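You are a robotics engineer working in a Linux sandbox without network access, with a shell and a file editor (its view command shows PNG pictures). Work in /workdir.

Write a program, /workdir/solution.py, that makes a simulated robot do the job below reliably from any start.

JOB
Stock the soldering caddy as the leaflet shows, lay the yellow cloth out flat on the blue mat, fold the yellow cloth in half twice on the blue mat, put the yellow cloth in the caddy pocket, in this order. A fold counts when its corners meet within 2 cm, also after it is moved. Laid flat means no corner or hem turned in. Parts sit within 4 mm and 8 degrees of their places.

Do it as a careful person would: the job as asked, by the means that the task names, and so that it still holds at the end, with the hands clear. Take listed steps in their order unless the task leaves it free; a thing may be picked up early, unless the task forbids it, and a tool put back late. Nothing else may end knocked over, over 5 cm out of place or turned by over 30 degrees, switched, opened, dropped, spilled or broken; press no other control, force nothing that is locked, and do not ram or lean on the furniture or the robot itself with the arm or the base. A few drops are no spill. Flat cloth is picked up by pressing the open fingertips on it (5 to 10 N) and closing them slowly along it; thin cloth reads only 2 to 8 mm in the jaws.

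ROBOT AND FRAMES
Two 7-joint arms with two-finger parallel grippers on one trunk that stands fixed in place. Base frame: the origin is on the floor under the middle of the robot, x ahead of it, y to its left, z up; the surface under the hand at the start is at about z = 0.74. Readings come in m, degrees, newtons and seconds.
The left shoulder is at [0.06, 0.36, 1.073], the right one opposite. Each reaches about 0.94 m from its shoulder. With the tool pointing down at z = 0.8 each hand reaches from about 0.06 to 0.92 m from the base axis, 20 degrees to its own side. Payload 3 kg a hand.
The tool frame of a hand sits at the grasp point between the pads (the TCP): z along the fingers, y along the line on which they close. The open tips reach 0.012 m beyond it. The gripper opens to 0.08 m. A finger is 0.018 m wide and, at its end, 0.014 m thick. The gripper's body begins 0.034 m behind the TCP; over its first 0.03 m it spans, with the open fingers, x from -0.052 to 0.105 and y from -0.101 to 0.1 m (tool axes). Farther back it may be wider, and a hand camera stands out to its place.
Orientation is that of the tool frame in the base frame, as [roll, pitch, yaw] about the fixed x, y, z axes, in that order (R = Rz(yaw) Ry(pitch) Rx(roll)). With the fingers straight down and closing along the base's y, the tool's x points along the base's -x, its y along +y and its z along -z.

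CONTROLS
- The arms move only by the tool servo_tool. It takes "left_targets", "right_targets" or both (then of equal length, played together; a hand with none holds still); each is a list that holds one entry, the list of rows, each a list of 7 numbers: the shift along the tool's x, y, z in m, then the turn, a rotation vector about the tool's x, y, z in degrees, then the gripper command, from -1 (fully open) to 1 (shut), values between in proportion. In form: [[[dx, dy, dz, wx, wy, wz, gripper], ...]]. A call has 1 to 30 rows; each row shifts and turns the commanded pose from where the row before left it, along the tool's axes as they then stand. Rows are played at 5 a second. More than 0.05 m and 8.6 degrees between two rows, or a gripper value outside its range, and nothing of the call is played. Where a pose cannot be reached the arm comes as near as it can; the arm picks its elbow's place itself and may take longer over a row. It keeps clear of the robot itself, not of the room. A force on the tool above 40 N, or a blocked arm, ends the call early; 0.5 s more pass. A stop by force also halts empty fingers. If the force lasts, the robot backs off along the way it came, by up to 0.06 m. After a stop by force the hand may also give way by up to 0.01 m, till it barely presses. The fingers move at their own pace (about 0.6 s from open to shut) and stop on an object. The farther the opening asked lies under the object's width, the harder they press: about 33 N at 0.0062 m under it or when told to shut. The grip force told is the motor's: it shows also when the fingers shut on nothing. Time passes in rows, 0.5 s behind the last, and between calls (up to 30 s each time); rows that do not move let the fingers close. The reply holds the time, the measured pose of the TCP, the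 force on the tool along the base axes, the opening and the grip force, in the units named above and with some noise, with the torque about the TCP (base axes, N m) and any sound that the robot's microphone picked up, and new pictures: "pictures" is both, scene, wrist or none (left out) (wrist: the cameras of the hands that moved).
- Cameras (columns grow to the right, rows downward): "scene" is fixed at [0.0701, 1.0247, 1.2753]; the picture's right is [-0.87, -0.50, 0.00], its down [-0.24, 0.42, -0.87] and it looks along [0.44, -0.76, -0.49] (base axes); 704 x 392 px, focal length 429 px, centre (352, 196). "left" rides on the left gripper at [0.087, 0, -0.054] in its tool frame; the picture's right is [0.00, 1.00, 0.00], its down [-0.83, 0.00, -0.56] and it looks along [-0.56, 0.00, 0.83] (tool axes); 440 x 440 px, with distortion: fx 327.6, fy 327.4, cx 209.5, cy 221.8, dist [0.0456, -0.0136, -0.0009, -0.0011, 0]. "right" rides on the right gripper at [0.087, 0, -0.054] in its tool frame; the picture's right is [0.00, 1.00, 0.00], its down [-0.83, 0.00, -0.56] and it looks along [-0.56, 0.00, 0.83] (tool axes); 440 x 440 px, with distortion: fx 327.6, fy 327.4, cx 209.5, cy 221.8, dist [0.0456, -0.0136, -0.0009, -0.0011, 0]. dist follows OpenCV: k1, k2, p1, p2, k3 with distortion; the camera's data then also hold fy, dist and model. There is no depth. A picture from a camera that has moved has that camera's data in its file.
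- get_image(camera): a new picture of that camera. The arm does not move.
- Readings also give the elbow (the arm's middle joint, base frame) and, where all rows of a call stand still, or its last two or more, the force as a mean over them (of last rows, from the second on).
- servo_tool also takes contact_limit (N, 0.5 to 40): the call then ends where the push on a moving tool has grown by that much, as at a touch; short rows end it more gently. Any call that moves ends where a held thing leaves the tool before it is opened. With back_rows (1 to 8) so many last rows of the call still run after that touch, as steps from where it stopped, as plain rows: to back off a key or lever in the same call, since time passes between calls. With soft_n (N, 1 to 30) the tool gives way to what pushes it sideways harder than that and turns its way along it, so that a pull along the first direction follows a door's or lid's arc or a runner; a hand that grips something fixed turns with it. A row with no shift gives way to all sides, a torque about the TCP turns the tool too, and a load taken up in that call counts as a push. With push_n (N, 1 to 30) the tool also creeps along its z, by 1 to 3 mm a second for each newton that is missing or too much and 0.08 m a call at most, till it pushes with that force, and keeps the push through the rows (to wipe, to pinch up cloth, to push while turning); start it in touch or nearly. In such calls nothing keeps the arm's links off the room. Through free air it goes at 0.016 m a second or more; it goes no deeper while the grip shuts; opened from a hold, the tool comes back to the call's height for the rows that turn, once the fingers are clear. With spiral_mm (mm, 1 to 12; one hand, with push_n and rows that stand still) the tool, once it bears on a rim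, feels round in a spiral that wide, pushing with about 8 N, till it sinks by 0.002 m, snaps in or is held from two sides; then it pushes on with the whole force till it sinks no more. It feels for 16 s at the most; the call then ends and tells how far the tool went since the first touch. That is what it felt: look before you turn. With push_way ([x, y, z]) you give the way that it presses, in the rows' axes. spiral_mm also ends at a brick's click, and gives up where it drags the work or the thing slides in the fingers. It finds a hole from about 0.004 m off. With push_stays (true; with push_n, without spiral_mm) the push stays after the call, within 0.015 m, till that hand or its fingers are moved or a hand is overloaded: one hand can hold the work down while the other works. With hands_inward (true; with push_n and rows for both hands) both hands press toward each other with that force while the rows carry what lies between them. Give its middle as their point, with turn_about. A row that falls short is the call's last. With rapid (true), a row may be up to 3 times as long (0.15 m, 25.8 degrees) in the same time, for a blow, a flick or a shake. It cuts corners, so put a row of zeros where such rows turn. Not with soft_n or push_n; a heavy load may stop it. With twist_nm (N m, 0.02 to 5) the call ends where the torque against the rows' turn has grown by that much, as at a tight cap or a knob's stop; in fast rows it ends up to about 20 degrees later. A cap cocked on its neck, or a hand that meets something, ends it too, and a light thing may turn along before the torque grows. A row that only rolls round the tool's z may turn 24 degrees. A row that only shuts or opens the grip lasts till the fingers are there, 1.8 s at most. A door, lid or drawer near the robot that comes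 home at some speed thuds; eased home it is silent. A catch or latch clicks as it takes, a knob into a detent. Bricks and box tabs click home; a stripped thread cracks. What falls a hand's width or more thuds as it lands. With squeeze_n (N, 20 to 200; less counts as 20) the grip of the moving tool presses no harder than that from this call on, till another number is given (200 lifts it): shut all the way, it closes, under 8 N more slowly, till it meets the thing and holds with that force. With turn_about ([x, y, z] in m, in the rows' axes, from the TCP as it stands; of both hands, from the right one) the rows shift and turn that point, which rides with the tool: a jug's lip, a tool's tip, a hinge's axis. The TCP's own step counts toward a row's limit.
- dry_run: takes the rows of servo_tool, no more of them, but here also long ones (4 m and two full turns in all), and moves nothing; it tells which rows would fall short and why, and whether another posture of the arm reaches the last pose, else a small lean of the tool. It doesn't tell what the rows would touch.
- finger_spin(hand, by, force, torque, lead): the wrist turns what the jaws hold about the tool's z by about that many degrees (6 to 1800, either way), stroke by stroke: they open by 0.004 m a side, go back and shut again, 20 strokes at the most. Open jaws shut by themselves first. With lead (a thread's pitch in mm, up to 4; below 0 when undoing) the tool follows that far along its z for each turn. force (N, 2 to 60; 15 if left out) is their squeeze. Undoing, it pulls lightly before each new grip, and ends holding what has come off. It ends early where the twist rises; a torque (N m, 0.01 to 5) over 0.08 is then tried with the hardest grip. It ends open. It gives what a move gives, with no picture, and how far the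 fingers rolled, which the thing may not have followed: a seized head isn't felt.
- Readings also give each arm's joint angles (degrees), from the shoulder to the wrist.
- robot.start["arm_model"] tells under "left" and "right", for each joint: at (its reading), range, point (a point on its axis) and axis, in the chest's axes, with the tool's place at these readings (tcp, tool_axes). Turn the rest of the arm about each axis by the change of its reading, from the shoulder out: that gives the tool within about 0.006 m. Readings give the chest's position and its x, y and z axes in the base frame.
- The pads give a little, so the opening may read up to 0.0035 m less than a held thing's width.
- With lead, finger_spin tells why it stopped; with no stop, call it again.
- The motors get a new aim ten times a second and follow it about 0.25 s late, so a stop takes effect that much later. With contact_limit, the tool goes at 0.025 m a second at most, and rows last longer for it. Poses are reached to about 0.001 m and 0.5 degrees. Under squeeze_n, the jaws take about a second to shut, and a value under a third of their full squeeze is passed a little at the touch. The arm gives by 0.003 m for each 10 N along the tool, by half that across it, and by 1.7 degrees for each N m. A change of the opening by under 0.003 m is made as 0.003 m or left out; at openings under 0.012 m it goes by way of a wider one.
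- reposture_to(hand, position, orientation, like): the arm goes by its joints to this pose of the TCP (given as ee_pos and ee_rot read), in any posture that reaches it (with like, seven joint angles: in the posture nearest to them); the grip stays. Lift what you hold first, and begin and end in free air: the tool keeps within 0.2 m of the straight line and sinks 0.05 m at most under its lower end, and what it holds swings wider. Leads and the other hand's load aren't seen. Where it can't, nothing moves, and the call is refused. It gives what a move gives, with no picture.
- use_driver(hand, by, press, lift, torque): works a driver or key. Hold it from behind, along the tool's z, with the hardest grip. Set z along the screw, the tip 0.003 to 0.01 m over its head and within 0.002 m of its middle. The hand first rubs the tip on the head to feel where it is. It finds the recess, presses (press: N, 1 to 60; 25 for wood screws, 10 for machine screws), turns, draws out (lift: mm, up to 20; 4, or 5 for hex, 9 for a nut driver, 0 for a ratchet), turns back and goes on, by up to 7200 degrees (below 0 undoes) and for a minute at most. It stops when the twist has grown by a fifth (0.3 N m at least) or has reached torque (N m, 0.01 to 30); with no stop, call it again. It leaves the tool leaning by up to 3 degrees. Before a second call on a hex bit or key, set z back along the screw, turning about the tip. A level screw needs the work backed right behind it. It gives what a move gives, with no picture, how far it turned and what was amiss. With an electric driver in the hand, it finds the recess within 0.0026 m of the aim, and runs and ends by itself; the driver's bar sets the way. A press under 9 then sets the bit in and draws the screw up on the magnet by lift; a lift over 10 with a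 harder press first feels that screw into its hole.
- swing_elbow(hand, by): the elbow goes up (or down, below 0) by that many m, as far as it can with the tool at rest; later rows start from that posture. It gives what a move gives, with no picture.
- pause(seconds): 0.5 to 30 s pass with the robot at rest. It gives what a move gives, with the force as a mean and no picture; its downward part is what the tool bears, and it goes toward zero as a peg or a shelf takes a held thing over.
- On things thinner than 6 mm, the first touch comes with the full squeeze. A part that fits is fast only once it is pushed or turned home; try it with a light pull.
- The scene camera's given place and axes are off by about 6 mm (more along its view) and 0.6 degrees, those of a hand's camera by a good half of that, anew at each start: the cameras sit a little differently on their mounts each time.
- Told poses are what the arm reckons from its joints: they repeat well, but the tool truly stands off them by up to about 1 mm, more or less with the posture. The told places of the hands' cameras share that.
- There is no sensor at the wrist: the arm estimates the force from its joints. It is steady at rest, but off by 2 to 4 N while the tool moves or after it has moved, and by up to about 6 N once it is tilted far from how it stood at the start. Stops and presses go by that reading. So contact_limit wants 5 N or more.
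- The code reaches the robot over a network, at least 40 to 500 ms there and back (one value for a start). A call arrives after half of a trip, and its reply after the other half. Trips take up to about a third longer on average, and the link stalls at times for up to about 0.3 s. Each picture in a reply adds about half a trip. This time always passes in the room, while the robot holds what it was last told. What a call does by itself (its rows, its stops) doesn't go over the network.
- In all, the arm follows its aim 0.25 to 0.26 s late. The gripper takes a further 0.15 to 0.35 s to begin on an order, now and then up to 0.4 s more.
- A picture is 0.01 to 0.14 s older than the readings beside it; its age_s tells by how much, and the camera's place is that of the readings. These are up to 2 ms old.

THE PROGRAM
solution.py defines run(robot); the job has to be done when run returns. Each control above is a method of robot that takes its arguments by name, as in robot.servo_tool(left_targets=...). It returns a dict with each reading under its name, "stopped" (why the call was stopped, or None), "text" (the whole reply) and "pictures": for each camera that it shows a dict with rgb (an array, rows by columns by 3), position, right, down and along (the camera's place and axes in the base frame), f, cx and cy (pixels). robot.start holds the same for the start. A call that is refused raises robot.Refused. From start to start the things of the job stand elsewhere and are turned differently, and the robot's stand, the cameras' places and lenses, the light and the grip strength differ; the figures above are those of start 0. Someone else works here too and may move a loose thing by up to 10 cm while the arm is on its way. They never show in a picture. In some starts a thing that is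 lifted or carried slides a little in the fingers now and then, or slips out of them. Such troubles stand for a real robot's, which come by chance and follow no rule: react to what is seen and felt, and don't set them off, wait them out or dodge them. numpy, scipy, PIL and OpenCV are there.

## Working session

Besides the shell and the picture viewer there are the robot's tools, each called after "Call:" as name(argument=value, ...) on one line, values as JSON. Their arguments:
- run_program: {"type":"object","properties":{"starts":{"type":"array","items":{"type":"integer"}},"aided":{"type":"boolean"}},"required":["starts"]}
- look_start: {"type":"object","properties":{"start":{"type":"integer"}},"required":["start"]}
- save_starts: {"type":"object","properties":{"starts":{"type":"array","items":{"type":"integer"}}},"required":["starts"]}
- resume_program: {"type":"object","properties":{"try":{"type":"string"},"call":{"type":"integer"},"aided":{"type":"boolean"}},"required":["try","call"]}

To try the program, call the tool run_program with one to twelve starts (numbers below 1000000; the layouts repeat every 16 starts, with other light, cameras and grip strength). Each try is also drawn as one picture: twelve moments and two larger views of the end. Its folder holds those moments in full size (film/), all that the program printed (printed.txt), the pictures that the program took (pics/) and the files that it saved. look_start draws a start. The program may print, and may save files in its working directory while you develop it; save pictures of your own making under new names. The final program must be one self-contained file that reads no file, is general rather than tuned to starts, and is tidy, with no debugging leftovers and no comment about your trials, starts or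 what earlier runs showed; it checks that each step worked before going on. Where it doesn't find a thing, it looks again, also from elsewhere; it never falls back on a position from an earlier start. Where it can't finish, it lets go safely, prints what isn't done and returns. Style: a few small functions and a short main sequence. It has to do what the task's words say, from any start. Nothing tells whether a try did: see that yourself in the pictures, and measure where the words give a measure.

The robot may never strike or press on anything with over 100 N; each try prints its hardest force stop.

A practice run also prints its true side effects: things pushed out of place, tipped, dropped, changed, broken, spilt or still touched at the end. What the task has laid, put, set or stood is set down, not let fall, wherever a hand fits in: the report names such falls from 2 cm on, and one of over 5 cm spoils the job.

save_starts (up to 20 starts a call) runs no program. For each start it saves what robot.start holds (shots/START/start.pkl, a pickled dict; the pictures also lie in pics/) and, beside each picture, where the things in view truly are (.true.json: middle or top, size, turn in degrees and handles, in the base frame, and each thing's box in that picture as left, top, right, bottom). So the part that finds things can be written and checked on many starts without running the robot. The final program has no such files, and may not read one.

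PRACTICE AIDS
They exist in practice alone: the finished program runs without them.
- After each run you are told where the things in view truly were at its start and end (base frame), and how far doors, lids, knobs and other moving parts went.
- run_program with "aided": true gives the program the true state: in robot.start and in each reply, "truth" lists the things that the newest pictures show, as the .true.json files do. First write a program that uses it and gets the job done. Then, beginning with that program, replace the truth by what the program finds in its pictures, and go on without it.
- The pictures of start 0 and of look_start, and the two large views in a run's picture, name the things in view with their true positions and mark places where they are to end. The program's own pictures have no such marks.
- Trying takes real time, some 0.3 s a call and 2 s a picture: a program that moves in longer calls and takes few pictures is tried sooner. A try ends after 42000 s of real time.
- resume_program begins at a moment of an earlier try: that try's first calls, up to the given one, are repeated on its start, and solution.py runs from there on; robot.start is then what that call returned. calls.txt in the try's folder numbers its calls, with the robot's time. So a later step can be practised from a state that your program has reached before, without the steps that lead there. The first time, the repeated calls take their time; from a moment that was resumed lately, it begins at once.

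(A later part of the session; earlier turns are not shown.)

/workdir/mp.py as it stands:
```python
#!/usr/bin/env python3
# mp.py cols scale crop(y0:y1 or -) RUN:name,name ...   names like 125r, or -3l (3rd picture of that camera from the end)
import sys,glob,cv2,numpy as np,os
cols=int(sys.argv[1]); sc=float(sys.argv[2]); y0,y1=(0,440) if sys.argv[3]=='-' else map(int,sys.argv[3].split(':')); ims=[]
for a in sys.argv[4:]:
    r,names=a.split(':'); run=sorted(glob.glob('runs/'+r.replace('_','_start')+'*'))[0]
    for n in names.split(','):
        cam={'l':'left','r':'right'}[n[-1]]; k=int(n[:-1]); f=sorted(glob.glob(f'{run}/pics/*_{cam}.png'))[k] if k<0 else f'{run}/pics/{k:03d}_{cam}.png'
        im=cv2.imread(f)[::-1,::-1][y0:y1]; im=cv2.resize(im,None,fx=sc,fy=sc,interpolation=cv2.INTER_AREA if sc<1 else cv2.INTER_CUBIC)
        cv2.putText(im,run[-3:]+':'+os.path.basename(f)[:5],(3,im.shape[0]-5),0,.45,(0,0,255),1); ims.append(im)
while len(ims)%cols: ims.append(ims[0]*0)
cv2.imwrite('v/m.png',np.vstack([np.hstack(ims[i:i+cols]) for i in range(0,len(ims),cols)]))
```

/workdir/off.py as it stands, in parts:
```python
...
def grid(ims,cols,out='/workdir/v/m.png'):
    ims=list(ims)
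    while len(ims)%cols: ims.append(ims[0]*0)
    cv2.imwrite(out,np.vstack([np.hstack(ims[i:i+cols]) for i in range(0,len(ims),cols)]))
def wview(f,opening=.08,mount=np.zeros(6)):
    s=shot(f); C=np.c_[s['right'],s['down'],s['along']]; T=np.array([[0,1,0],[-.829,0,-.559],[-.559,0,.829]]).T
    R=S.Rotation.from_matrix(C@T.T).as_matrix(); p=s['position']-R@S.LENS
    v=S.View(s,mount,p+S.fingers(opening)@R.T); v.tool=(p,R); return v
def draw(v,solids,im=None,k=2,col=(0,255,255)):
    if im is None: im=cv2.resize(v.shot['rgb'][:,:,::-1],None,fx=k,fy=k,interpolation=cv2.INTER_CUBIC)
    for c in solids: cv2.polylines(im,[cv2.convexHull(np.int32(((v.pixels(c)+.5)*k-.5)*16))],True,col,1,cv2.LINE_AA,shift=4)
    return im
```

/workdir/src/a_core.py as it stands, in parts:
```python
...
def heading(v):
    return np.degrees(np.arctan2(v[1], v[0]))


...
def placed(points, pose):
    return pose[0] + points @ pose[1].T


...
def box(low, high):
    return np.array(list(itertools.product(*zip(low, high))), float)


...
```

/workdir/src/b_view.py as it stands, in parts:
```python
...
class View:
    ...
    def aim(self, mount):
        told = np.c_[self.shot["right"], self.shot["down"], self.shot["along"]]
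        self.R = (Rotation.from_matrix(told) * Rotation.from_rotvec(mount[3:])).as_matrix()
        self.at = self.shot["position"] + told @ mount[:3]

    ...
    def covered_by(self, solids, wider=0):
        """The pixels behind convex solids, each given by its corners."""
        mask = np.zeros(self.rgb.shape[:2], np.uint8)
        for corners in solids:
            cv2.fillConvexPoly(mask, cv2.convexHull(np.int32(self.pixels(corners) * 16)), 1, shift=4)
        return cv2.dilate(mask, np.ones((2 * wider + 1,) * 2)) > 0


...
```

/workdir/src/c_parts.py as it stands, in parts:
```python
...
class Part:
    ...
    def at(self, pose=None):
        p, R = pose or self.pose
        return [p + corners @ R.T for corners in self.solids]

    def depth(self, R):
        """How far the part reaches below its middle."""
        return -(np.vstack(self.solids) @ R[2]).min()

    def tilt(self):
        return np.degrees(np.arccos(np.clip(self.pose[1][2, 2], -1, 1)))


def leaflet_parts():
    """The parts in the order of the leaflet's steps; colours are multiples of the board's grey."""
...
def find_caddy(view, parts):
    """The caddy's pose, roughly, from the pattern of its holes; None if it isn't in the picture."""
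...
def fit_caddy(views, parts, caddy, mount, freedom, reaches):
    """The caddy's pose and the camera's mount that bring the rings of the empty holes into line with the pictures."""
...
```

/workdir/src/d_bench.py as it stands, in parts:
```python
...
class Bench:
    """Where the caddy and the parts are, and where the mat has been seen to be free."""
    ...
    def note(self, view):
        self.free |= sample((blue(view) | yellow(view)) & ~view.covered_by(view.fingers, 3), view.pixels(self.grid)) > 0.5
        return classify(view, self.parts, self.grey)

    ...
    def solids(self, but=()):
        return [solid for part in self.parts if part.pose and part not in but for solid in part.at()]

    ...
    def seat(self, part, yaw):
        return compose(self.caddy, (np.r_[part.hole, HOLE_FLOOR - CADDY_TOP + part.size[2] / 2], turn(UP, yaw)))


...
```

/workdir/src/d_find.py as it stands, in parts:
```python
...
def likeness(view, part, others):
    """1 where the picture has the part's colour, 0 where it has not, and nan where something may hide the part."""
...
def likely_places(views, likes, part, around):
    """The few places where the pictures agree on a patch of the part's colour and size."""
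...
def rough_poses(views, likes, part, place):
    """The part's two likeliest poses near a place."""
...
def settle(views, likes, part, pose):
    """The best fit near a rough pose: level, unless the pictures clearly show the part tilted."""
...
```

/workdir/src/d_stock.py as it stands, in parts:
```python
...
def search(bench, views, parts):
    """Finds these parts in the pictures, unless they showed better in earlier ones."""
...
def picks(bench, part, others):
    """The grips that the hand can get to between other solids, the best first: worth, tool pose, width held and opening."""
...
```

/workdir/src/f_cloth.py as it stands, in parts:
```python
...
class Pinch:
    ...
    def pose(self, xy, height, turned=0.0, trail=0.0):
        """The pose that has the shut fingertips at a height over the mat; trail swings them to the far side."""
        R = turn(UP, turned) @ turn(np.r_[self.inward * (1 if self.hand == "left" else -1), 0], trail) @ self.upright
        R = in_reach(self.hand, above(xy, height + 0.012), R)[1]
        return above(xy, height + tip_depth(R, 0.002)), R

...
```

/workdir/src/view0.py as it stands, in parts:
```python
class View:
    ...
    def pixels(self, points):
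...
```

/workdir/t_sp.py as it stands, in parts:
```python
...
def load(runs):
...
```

View /workdir/v/m.png

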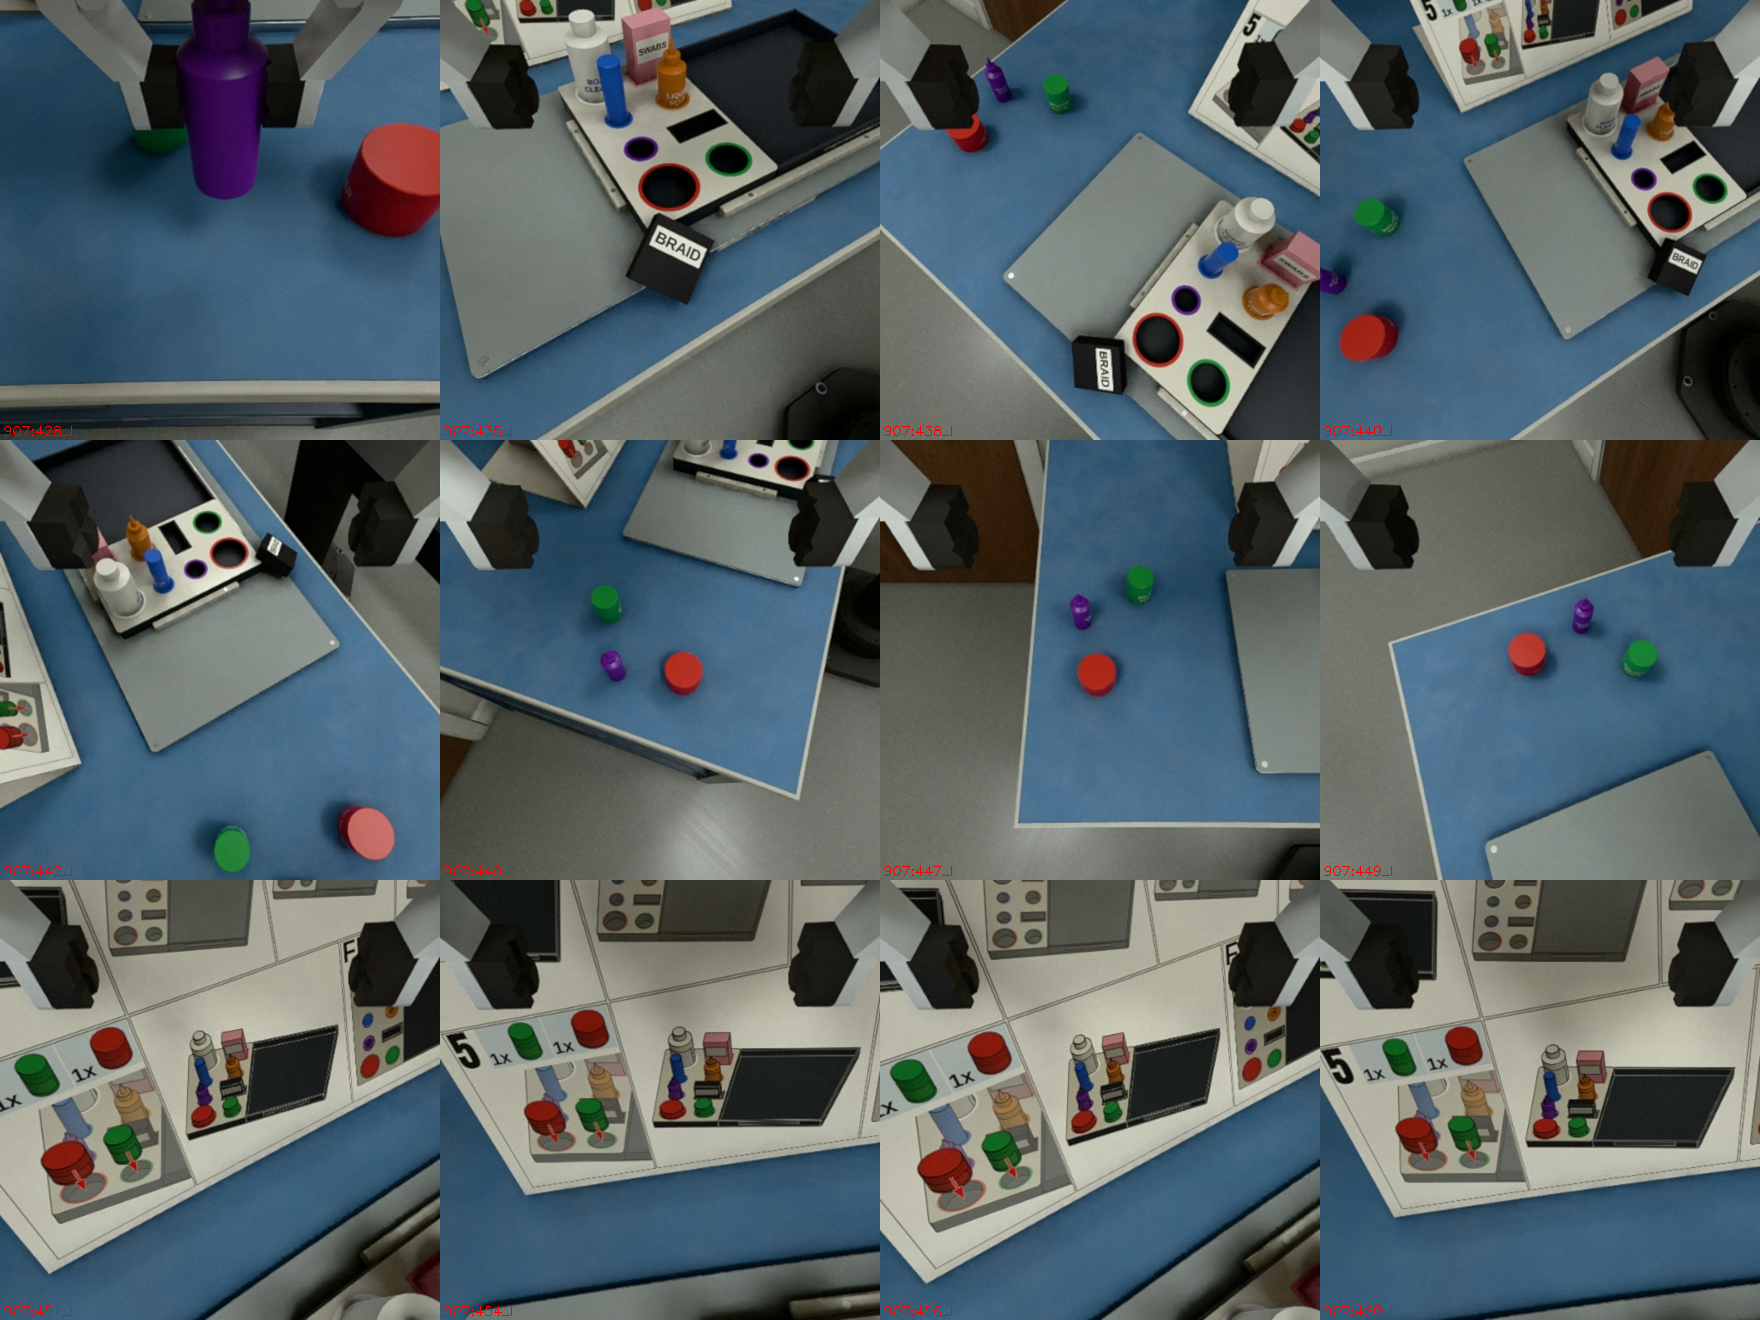

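```bash
cd /workdir; cat > t_907.py <<'EOF'
from off import *
import pickle,time
R='/workdir/runs/057_start907/pics/'
def V(n,m): return wview(R+'%03d_left.png'%n,.08,m)
parts=S.leaflet_parts()
z=np.zeros(6)
views=[V(n,z) for n in (6,8,11,13,17,20,24)]
caddy=S.find_caddy(views[0],parts)
caddy,mount=S.fit_caddy(views[1:],parts,caddy,z,np.r_[.01,.01,.0002,0,0,.05,S.MOUNT],(14,8,4,2,2))
views[0].aim(mount)
bench=S.Bench(caddy,parts,views[-3:])
vs=[bench.note(v) for v in views][-3:]
S.search(bench,vs,parts)
print(caddy[0],S.heading(caddy[1][:,0]))
for p in parts: print(p.name,None if not p.pose else (p.pose[0].round(3),round(p.tilt())),round(p.support,2))
b=parts[4]
for p in parts[:4]: p.pose=bench.seat(p,90); p.seated=True
for ns in ((438,440,442),(445,447,449),(371,375,377),(377,379,381),(293,295,298),(300,302,305)):
    vs=[bench.note(V(n,mount)) for n in ns]
    for p in parts[4:]: p.pose,p.support,p.sure=None,0,0
    t=time.time(); S.search(bench,vs,parts[4:])
    print(ns,round(time.time()-t,1),[(p.name,None if not p.pose else (p.pose[0].round(3).tolist(),round(p.tilt())),round(p.support,2)) for p in parts[4:5]])
pickle.dump((caddy,mount),open('/tmp/c907.pkl','wb'))
EOF
python3 t_907.py; ./mp.py 4 1 - 057_907:006l,017l,020l,024l,291l,293l,295l,298l,371l,375l,377l,379l
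```

```text
[0.53572362 0.25477478 0.77197511] 0.06714183530097595
swab box (array([0.448, 0.486, 0.778]), 0) 0.8
cleaner bottle (array([0.631, 0.436, 0.796]), 0) 0.75
flux bottle (array([0.69 , 0.359, 0.78 ]), 0) 0.75
solder tube (array([0.551, 0.483, 0.779]), 0) 0.76
braid box (array([0.38 , 0.337, 0.77 ]), 13) 0.53
mask bottle (array([0.351, 0.441, 0.752]), 90) 0.72
tinner pot (array([0.502, 0.413, 0.768]), 0) 0.7
paste jar (array([0.581, 0.371, 0.772]), 0) 0.83
(438, 440, 442) 3.1 [('braid box', ([0.758, 0.29, 0.807], 83), np.float64(0.5))]
(445, 447, 449) 2.0 [('braid box', None, 0.25)]
(371, 375, 377) 3.2 [('braid box', ([0.626, 0.296, 0.759], 90), np.float64(0.31))]
(377, 379, 381) 3.3 [('braid box', ([0.407, 0.315, 0.759], 90), np.float64(0.39))]
(293, 295, 298) 4.5 [('braid box', ([0.409, 0.319, 0.759], 90), np.float64(0.33))]
(300, 302, 305) 2.5 [('braid box', ([0.407, 0.315, 0.759], 90), np.float64(0.4))]/workdir/solution.py:391: RuntimeWarning: invalid value encountered in divide
  normals.append(sides[:, ::-1] * [1, -1] / norm(sides)[:, None])
```

View /workdir/v/m.png

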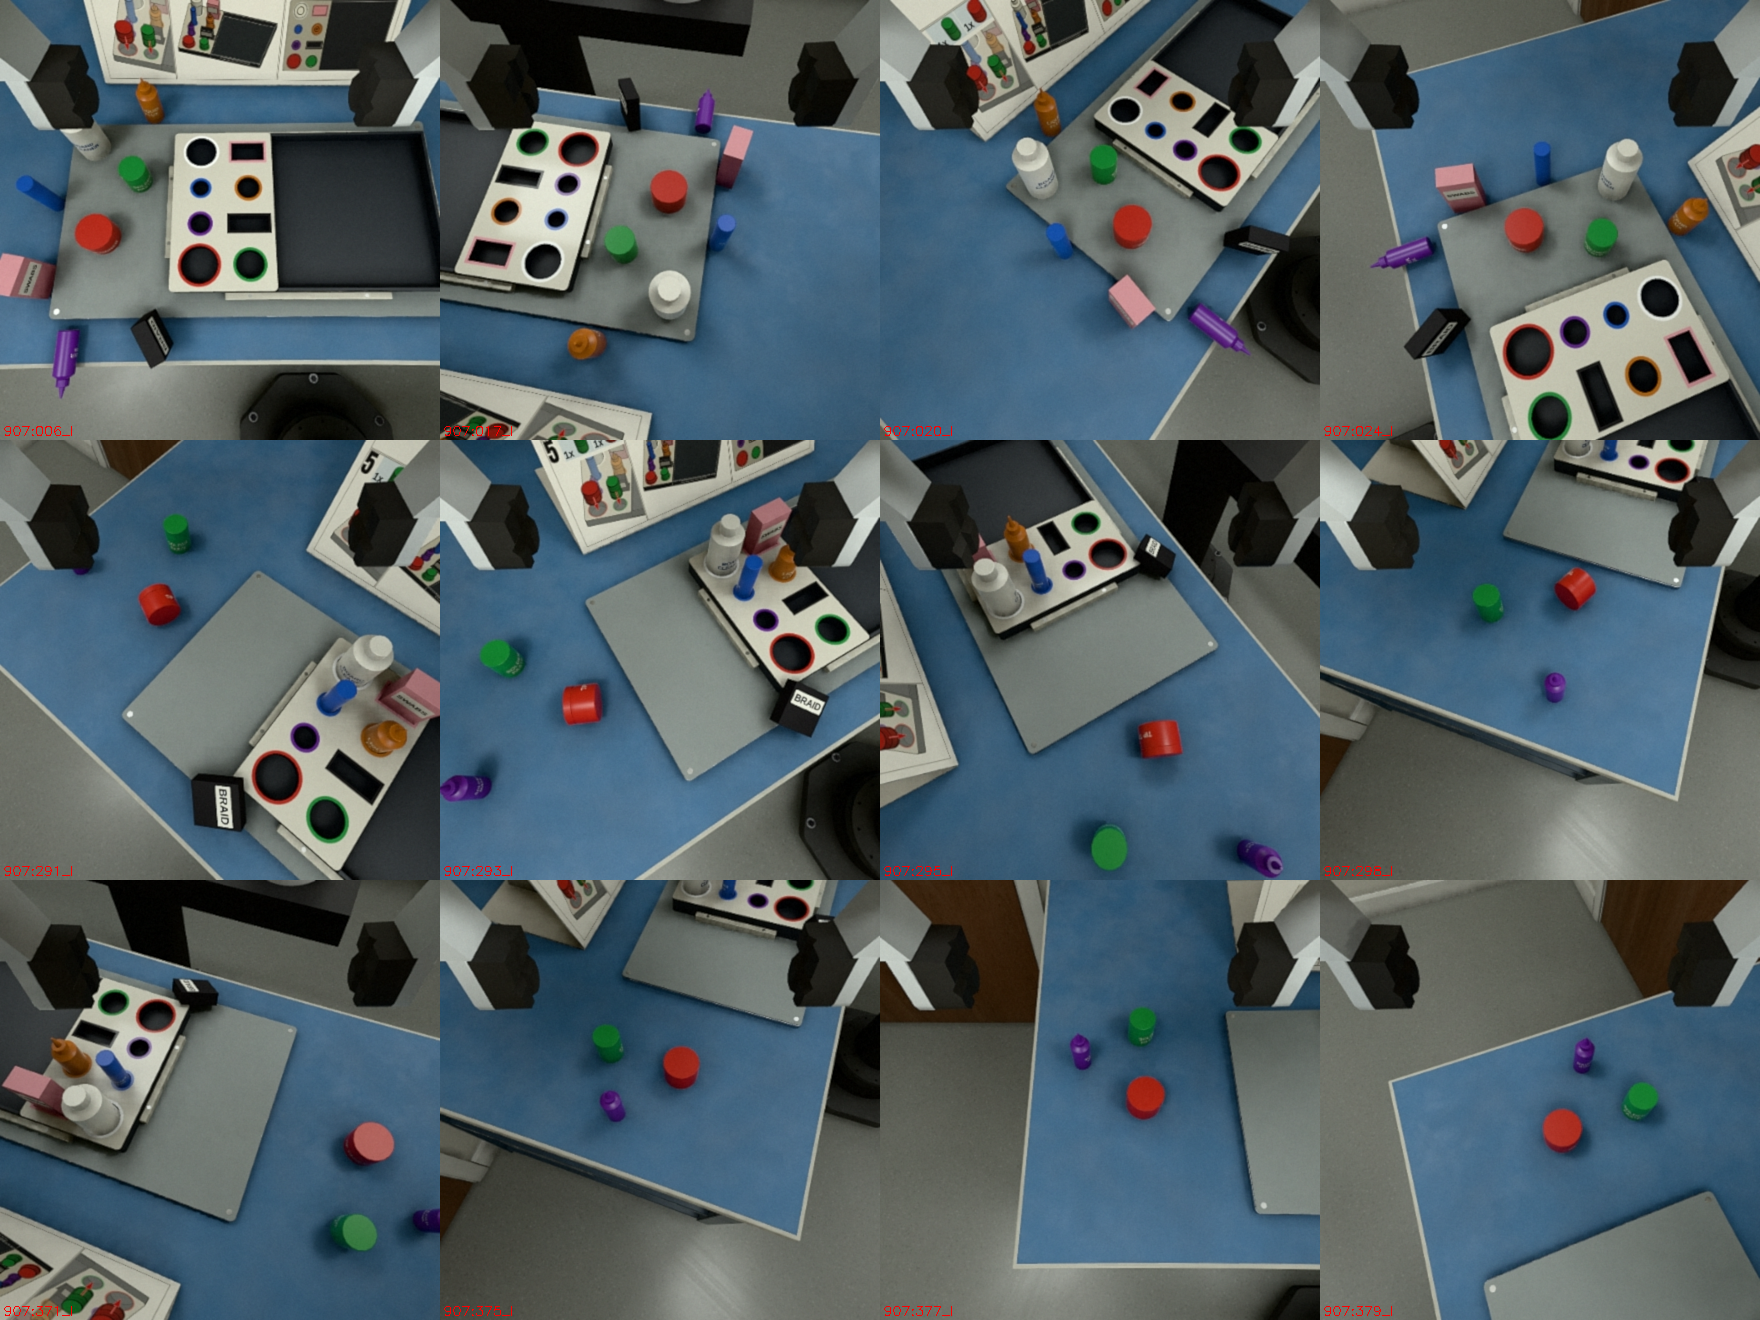

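```bash
cd /workdir; ls runs/057_start907/pics/*left.png | sed 's/.*\///; s/_left.png//' | sort -n | awk '$1>20 && $1<230' | tr '\n' ' '; ./mp.py 6 .7 - 057_907:$(ls runs/057_start907/pics/*left.png | sed 's/.*\///; s/_left.png//' | sort -n | awk '$1>24 && $1<200 {printf "%sl,",$1}' | sed 's/,$//')
```

```text
024 041 050 059 067 076 085 093 101 108 112 119 122 124 127 130 132 135 143 150 153 160 163 166 168 171 175 184 188 190 194 196 198 200 204 211 218 221 223 226 228 
```

View /workdir/v/m.png

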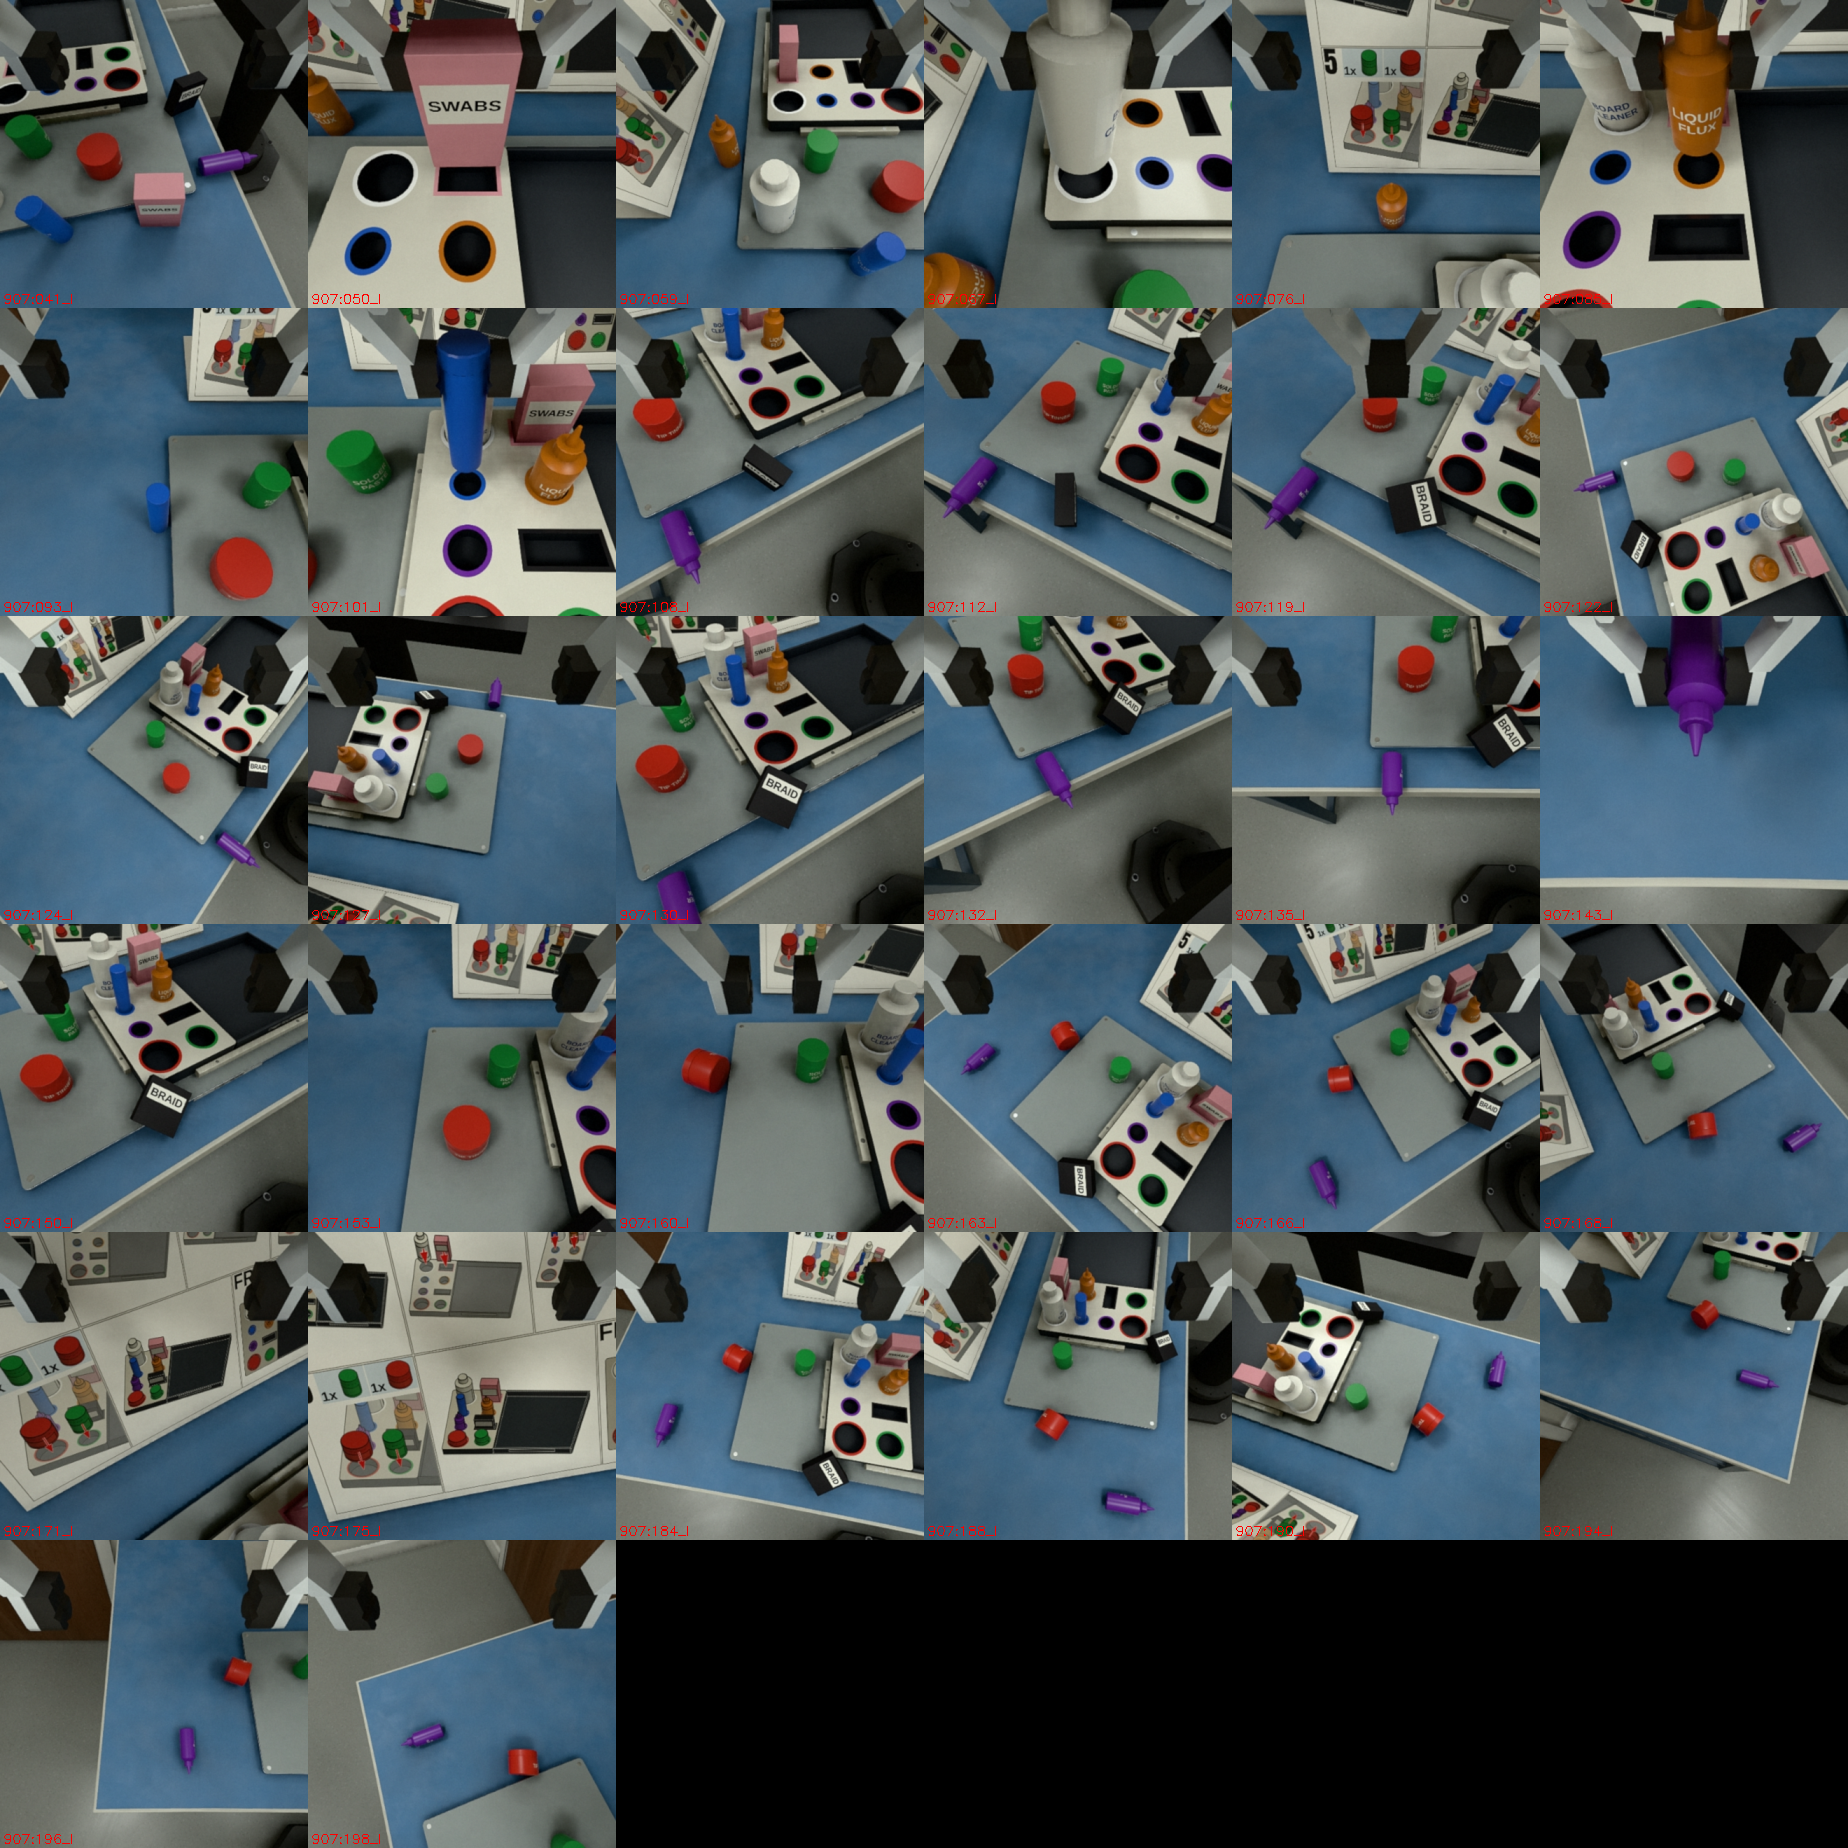

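```bash
cd /workdir; cmp solution.py final_v1.py && echo same; cat final.py; cat ed.py; cat b.sh; cat exp/r10.py; cat t_find.py | head -50
```

```text
same
import re
head='''"""Stocks the soldering caddy, lays the yellow cloth flat, folds it twice and puts it into the caddy's pocket.

Everything is found in the hand cameras' pictures. Lengths are in metres and angles in degrees, in the base frame;
a height is one over the mat unless it is said otherwise.
"""
'''
parts=[open('src/%s.py'%n).read().strip('\n') for n in 'a_core b_view c_parts d_find d_bench d_stock e_shape f_cloth g_main'.split()]
s=head+'\n\n\n'.join(parts)+'\n'
s=''.join(l for l in s.splitlines(True) if '#DEV' not in l).replace(', pictures=PICS','')
open('solution.py','w').write(s); print(s.count('\n'),'lines')
def sub(f,a,b,n=1):
    s=open(f).read(); assert s.count(a)>=1,(f,a); assert n==0 or s.count(a)==n,(f,a,s.count(a)); open(f,'w').write(s.replace(a,b))
def swap(f,name,new):
    """replace a top-level function or a method (by its def line's start)"""
    import re
    s=open(f).read(); i=s.index(name); i=s.rfind('\n',0,i)+1; ind=len(s[i:])-len(s[i:].lstrip(' '))
    m=re.search(r'\n+(?= {0,%d}[^ \n])'%ind,s[i:]); j=i+m.start() if m else len(s.rstrip('\n'))
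    open(f,'w').write(s[:i]+new.strip('\n')+s[j:])
#!/bin/bash
./build.sh src/a_core.py src/b_view.py exp/dbg.py src/c_parts.py src/d_find.py src/d_bench.py src/d_stock.py src/e_shape.py src/f_cloth.py src/g_main.py "$@"
PICS='none'
CAD={827:[0.5332,0.2555,0.7721],835:[0.4852,0.2046,0.7719],854:[0.5351,0.1548,0.7719]}
A=(-0.068,0.157,0),(-0.02,0.145,10)
VARS={
'0 now':A+((0.04,0.1,24),(0.09,0.07,28),(0.128,0.052,28),(0.126,0.038,15),(0.123,0.026,0)),
'1 low':A+((0.04,0.09,24),(0.083,0.058,28),(0.128,0.042,28),(0.127,0.034,15),(0.123,0.026,0)),
'2 fwd':A+((0.04,0.1,24),(0.09,0.07,28),(0.12,0.052,28),(0.122,0.038,15),(0.124,0.026,0)),
'3 lowfwd':A+((0.04,0.09,24),(0.083,0.058,28),(0.118,0.04,28),(0.121,0.033,15),(0.124,0.026,0)),
'4 over':A+((0.04,0.09,24),(0.083,0.058,28),(0.14,0.044,28),(0.134,0.036,15),(0.123,0.026,0)),
'5 lowup':A+((0.03,0.075,14),(0.07,0.05,18),(0.11,0.036,18),(0.124,0.03,12),(0.124,0.026,0)),
}
def run(robot):
    rig=Rig(robot); note_truth(robot.start); key={347:827,754:835,1164:854}[int(rig.now['t'])]
    bench=Bench.__new__(Bench); bench.caddy=caddy=(np.array(CAD[key]),np.eye(3)); bench.parts=leaflet_parts()
    bench.grid=np.mgrid[-0.36:0.46:CELL,-0.8:0.66:CELL,0:1][...,0].transpose(1,2,0)+above(caddy[0],0); bench.free=bench.grid[...,0]<caddy[0][0]+.24
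    bench.corner,bench.pocket=placed(np.array([[-0.185,-0.285,0],[0,-0.164,0]]),caddy)[:,:2]
    for p in bench.parts: p.pose=bench.seat(p,90)
    terrain=Terrain(bench,bench.solids(),10); rig.keep_off=terrain.keep_off; rig.opening={h:0 for h in HANDS}
    l,r=(rig.pose(h)[0][:2] for h in HANDS); u=across(unit(l-r)); grips=edge_grips(l,r,u,Spine,(5,24))
    if SMOKE: return bench,terrain,grips
    rig.play({h:[(*rig.pose(h),0)] for h in HANDS})
    o=np.argsort(-true()[:,2]); gaps('stack')
    carry,hem=Carry(rig,grips),bench.pocket+[0.07,-0.004]
    def show(tag):
        c=true(); m=c[:,:2].mean(0); print(tag,'u',((c[o,0]-m[0])*1000).round().astype(int).tolist(),'v',((c[o,1]-m[1])*1000).round().astype(int).tolist(),'z',((c[o,2]-MAT)*1000).round().astype(int).tolist(),'x',round((m[0]-bench.pocket[0])*1000),'gap',round(max(norm(a-b) for a in c for b in c)*1000),'w',[rig.width(h) for h in HANDS])
    carry.lift(carry.start-u*.07,hem-[STOWING[0][0],0],0.19,90)
    for rep in range(REPS):
        for name,S in VARS.items():
            st=[(hem-[a,0],h,90,t) for a,h,t in S]
            try:
                carry.move(st[:5],0.1); show('   mid')
                carry.move(st[5:],0.1); show(name)
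                carry.move([(hem-[.1,0],.08,90),(hem-[.03,0],.2,90),(hem+[.068,0],.21,90)]+[(hem+[.068,0],.19,90)]*3,0.18)
            except Snagged: print('snag',name,rig.now['stopped']); return
SMOKE=0; REPS=2
from off import *
import time,pickle,sys
np.set_printoptions(precision=1,suppress=True,linewidth=200)
cal=pickle.load(open('v/cal.pkl','rb')); ims=[]; res={}
TN={'mask bottle':'solder mask bottle','tinner pot':'tip tinner pot','paste jar':'solder paste jar'}
def grey_of(V,c):
    g=c[0]+np.mgrid[-.12:.12:.005,.085:.205:.005,-.022:-.021].reshape(3,-1).T@c[1].T
    px=np.vstack([S.sample(v.rgb,v.pixels(g),np.nan) for v in V]); return np.nanmedian(px,0)
def load(run):
    c,m=cal[run]; fs=pics(run,'left')[1:]; V=[wview(f,mount=m) for f in fs]; parts=S.leaflet_parts(); grey=grey_of(V[4:7],c)
    for v in V: S.classify(v,parts,grey)
    return c,V,parts,json.load(open(run+'/truth.json'))
if __name__=='__main__':
  for run in sorted(cal):
    if len(sys.argv)>1 and run[-3:] not in sys.argv[1:]: continue
    c,V,parts,T=load(run); off=c[0][:2]-np.array(T['caddy board']['centre'][:2])-[0,.035]; t=time.time(); print(run[-3:],end='')
    for part in parts:
        sup=S.locate(V[4:7],part,parts,c); tr=T[TN.get(part.name,part.name)]
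        if not part.pose: print(' | NONE %.2f'%sup,end=''); continue
        e=(part.pose[0]-tr['centre']-np.r_[off,0])*1000; tl=min(part.tilt(),180-part.tilt())
        print(f" |{part.name[:4]} {sup:.2f}/{max([0]+[f[1] for f in S.locate.fits if S.norm(f[0][0]-part.pose[0])>.03]):.1f} {S.norm(e):.1f} {tl-tr['tilt']:.0f}",end='')
    print(' %.0fs'%(time.time()-t)); res[run]=[p.pose for p in parts]
    for v in V[4:7]: ims.append(draw(v,[s for p in parts if p.pose for s in p.at()],k=1.4)[::-1,::-1])
  if len(sys.argv)==1: pickle.dump(res,open('v/poses.pkl','wb'))
  grid(ims[:6],3)
```

```bash
cd /workdir; cat > t_907b.py <<'EOF'
from off import *
import pickle,time
R='/workdir/runs/057_start907/pics/'
def V(n,m): return wview(R+'%03d_left.png'%n,.08,m)
caddy,mount=pickle.load(open('/tmp/c907.pkl','rb'))
parts=S.leaflet_parts()
views=[V(n,mount) for n in (6,8,11,13,17,20,24)]
bench=S.Bench(caddy,parts,views[-3:])
vs=[bench.note(v) for v in views][-3:]
S.search(bench,vs,parts)
b=parts[4]
for p in parts[:4]: p.pose=bench.seat(p,90); p.seated=True
ims=[]
for ns in ((122,124,127),(163,166,168),(184,188,190),(291,293,295),(367,369,371),(438,440,442)):
    vs=[bench.note(V(n,mount)) for n in ns]
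    for p in parts[4:]: p.pose,p.support,p.sure=None,0,0
    S.search(bench,vs,parts[5:])
    b.pose=None
    body=S.placed(S.box((-0.122, -0.285, -0.022), (0.122, 0.082, 0)), caddy)
    likes=[S.likeness(v,b,parts) for v in vs]
    print(ns)
    for k,searched in enumerate(([np.where(v.covered_by([body]), np.nan, like) for v, like in zip(vs, likes)], likes)):
        for place in S.likely_places(vs,searched,b,caddy[0]):
            for pose in S.rough_poses(vs,searched,b,place):
                (p,Rr),s=S.settle(vs,likes,b,pose)
                print('  ',k,place[:2].round(3),p.round(3),'tilt %.0f'%np.degrees(np.arccos(Rr[2,2])),'low %.4f'%(p[2]-b.depth(Rr)),'%.2f'%s)
    S.search(bench,vs,[b])
    if b.pose:
        ch=S.picks(bench,b,bench.solids([b])); print('  chosen',b.pose[0].round(3),round(b.tilt()),round(b.support,2),'picks',len(ch),[round(c[0],2) for c in ch[:3]])
        for v in vs:
            im=draw(v,b.at(),k=3); c=np.int32(v.pixels(np.array([.404,.318,.766]))*3); im=np.pad(im,((150,150),(150,150),(0,0))); ims.append(im[c[1]:c[1]+300,c[0]:c[0]+300][::-1,::-1])
grid(ims,6)
EOF
python3 t_907b.py 2>&1 | grep -v -i warn
```

```text
(122, 124, 127)
   0 [0.402 0.321] [0.405 0.318 0.765] tilt 71 low 0.7380 0.47
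   0 [0.402 0.321] [0.406 0.319 0.766] tilt 62 low 0.7408 0.31
   0 [0.342 0.249] [0.337 0.232 0.764] tilt 90 low 0.7400 0.34
   0 [0.342 0.249] [0.337 0.234 0.766] tilt 0 low 0.7400 0.33
   0 [0.762 0.273] [0.784 0.259 0.779] tilt 98 low 0.7612 0.32
   0 [0.762 0.273] [0.786 0.259 0.777] tilt 106 low 0.7585 0.31
   1 [0.402 0.321] [0.405 0.318 0.765] tilt 71 low 0.7380 0.49
   1 [0.402 0.321] [0.405 0.318 0.764] tilt 71 low 0.7385 0.45
   1 [0.462 0.285] [0.461 0.29  0.759] tilt 90 low 0.7500 0.22
   1 [0.462 0.285] [0.459 0.296 0.759] tilt 90 low 0.7500 0.21
   1 [0.516 0.213] [0.512 0.219 0.786] tilt 74 low 0.7557 0.31
   1 [0.516 0.213] [0.512 0.221 0.789] tilt 16 low 0.7566 0.28
   1 [0.462 0.225] [0.463 0.216 0.798] tilt 0 low 0.7720 0.19
   1 [0.462 0.225] [0.469 0.219 0.798] tilt 0 low 0.7720 0.24
  chosen [0.405 0.318 0.764] 72 0.47 picks 0 []
(163, 166, 168)
   0 [0.396 0.321] [0.406 0.317 0.76 ] tilt 75 low 0.7423 0.34
   0 [0.396 0.321] [0.406 0.317 0.759] tilt 90 low 0.7500 0.24
   0 [0.792 0.273] [0.783 0.273 0.785] tilt 99 low 0.7671 0.37
   0 [0.792 0.273] [0.758 0.285 0.806] tilt 88 low 0.7797 0.43
   1 [0.462 0.291] [0.459 0.289 0.759] tilt 90 low 0.7500 0.23
   1 [0.462 0.291] [0.459 0.289 0.759] tilt 90 low 0.7500 0.22
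   1 [0.516 0.225] [0.512 0.225 0.778] tilt 97 low 0.7497 0.30
   1 [0.516 0.225] [0.511 0.227 0.779] tilt 10 low 0.7497 0.30
   1 [0.402 0.321] [0.406 0.317 0.76 ] tilt 75 low 0.7423 0.34
   1 [0.402 0.321] [0.406 0.317 0.76 ] tilt 72 low 0.7413 0.35
   1 [0.462 0.219] [0.459 0.214 0.776] tilt 0 low 0.7500 0.15
   1 [0.462 0.219] [0.463 0.214 0.796] tilt 90 low 0.7720 0.15
  chosen [0.759 0.286 0.806] 87 0.43 picks 0 []
(184, 188, 190)
   0 [0.396 0.321] [0.407 0.317 0.759] tilt 90 low 0.7500 0.32
   0 [0.396 0.321] [0.407 0.317 0.759] tilt 90 low 0.7500 0.32
   0 [0.336 0.249] [0.332 0.25  0.766] tilt 0 low 0.7400 0.16
   0 [0.336 0.249] [0.364 0.234 0.796] tilt 90 low 0.7720 0.19
   1 [0.402 0.321] [0.407 0.317 0.759] tilt 90 low 0.7500 0.32
   1 [0.402 0.321] [0.407 0.317 0.759] tilt 90 low 0.7500 0.32
   1 [0.462 0.291] [0.459 0.296 0.759] tilt 90 low 0.7500 0.22
   1 [0.462 0.291] [0.457 0.296 0.759] tilt 90 low 0.7500 0.23
   1 [0.516 0.219] [0.51  0.222 0.781] tilt 97 low 0.7525 0.25
   1 [0.516 0.219] [0.511 0.227 0.779] tilt 21 low 0.7462 0.27
   1 [0.462 0.219] [0.455 0.215 0.774] tilt 90 low 0.7500 0.14
   1 [0.462 0.219] [0.455 0.215 0.774] tilt 90 low 0.7500 0.14
  chosen [0.406 0.318 0.759] 90 0.32 picks 29 [np.float64(2.14), np.float64(2.14), np.float64(1.77)]
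(291, 293, 295)
   0 [0.396 0.321] [0.405 0.317 0.759] tilt 90 low 0.7500 0.25
   0 [0.396 0.321] [0.406 0.317 0.76 ] tilt 73 low 0.7407 0.36
   0 [0.75  0.285] [0.77  0.258 0.796] tilt 90 low 0.7720 0.36
   0 [0.75  0.285] [0.771 0.26  0.798] tilt 0 low 0.7720 0.34
   1 [0.462 0.291] [0.461 0.291 0.759] tilt 90 low 0.7500 0.19
   1 [0.462 0.291] [0.459 0.285 0.749] tilt 90 low 0.7400 0.20
   1 [0.51  0.225] [0.514 0.223 0.769] tilt 104 low 0.7389 0.33
   1 [0.51  0.225] [0.511 0.227 0.781] tilt 10 low 0.7512 0.30
   1 [0.402 0.321] [0.406 0.317 0.76 ] tilt 73 low 0.7407 0.36
   1 [0.402 0.321] [0.406 0.317 0.76 ] tilt 73 low 0.7400 0.37
   1 [0.462 0.225] [0.459 0.214 0.776] tilt 0 low 0.7500 0.13
   1 [0.462 0.225] [0.457 0.215 0.796] tilt 90 low 0.7720 0.14
  chosen [0.406 0.317 0.76 ] 73 0.37 picks 12 [np.float64(1.35), np.float64(1.31), np.float64(1.2)]
(367, 369, 371)
   0 [0.396 0.321] [0.407 0.317 0.759] tilt 90 low 0.7500 0.32
   0 [0.396 0.321] [0.406 0.317 0.759] tilt 90 low 0.7500 0.31
   0 [0.768 0.291] [0.771 0.274 0.796] tilt 90 low 0.7720 0.24
   0 [0.768 0.291] [0.772 0.276 0.798] tilt 0 low 0.7720 0.22
   0 [0.336 0.249] [0.328 0.247 0.766] tilt 0 low 0.7400 0.16
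   0 [0.336 0.249] [0.33  0.246 0.774] tilt 90 low 0.7500 0.14
   1 [0.402 0.321] [0.407 0.317 0.759] tilt 90 low 0.7500 0.32
   1 [0.402 0.321] [0.406 0.317 0.759] tilt 90 low 0.7500 0.31
   1 [0.462 0.291] [0.46  0.295 0.759] tilt 90 low 0.7500 0.26
   1 [0.462 0.291] [0.46  0.296 0.759] tilt 90 low 0.7500 0.27
   1 [0.51  0.237] [0.51  0.222 0.782] tilt 97 low 0.7538 0.26
   1 [0.51  0.237] [0.51  0.225 0.782] tilt 17 low 0.7498 0.25
   1 [0.462 0.219] [0.455 0.215 0.774] tilt 90 low 0.7500 0.14
   1 [0.462 0.219] [0.449 0.221 0.796] tilt 90 low 0.7720 0.15
  chosen [0.406 0.318 0.759] 90 0.32 picks 34 [np.float64(2.13), np.float64(2.13), np.float64(2.07)]
(438, 440, 442)
   0 [0.396 0.327] [0.406 0.317 0.76 ] tilt 71 low 0.7392 0.36
   0 [0.396 0.327] [0.406 0.317 0.76 ] tilt 71 low 0.7386 0.36
   0 [0.75  0.279] [0.758 0.284 0.806] tilt 87 low 0.7790 0.50
   0 [0.75  0.279] [0.758 0.284 0.806] tilt 87 low 0.7789 0.50
   1 [0.462 0.291] [0.459 0.285 0.749] tilt 90 low 0.7400 0.20
   1 [0.462 0.291] [0.46  0.29  0.759] tilt 90 low 0.7500 0.21
   1 [0.51  0.225] [0.512 0.225 0.779] tilt 96 low 0.7510 0.32
   1 [0.51  0.225] [0.511 0.227 0.78 ] tilt 9 low 0.7511 0.31
   1 [0.402 0.321] [0.407 0.317 0.759] tilt 90 low 0.7500 0.32
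   1 [0.402 0.321] [0.406 0.317 0.76 ] tilt 71 low 0.7386 0.36
   1 [0.462 0.219] [0.458 0.214 0.776] tilt 0 low 0.7500 0.15
   1 [0.462 0.219] [0.451 0.221 0.796] tilt 90 low 0.7720 0.21
  chosen [0.758 0.29  0.807] 83 0.5 picks 0 []
```

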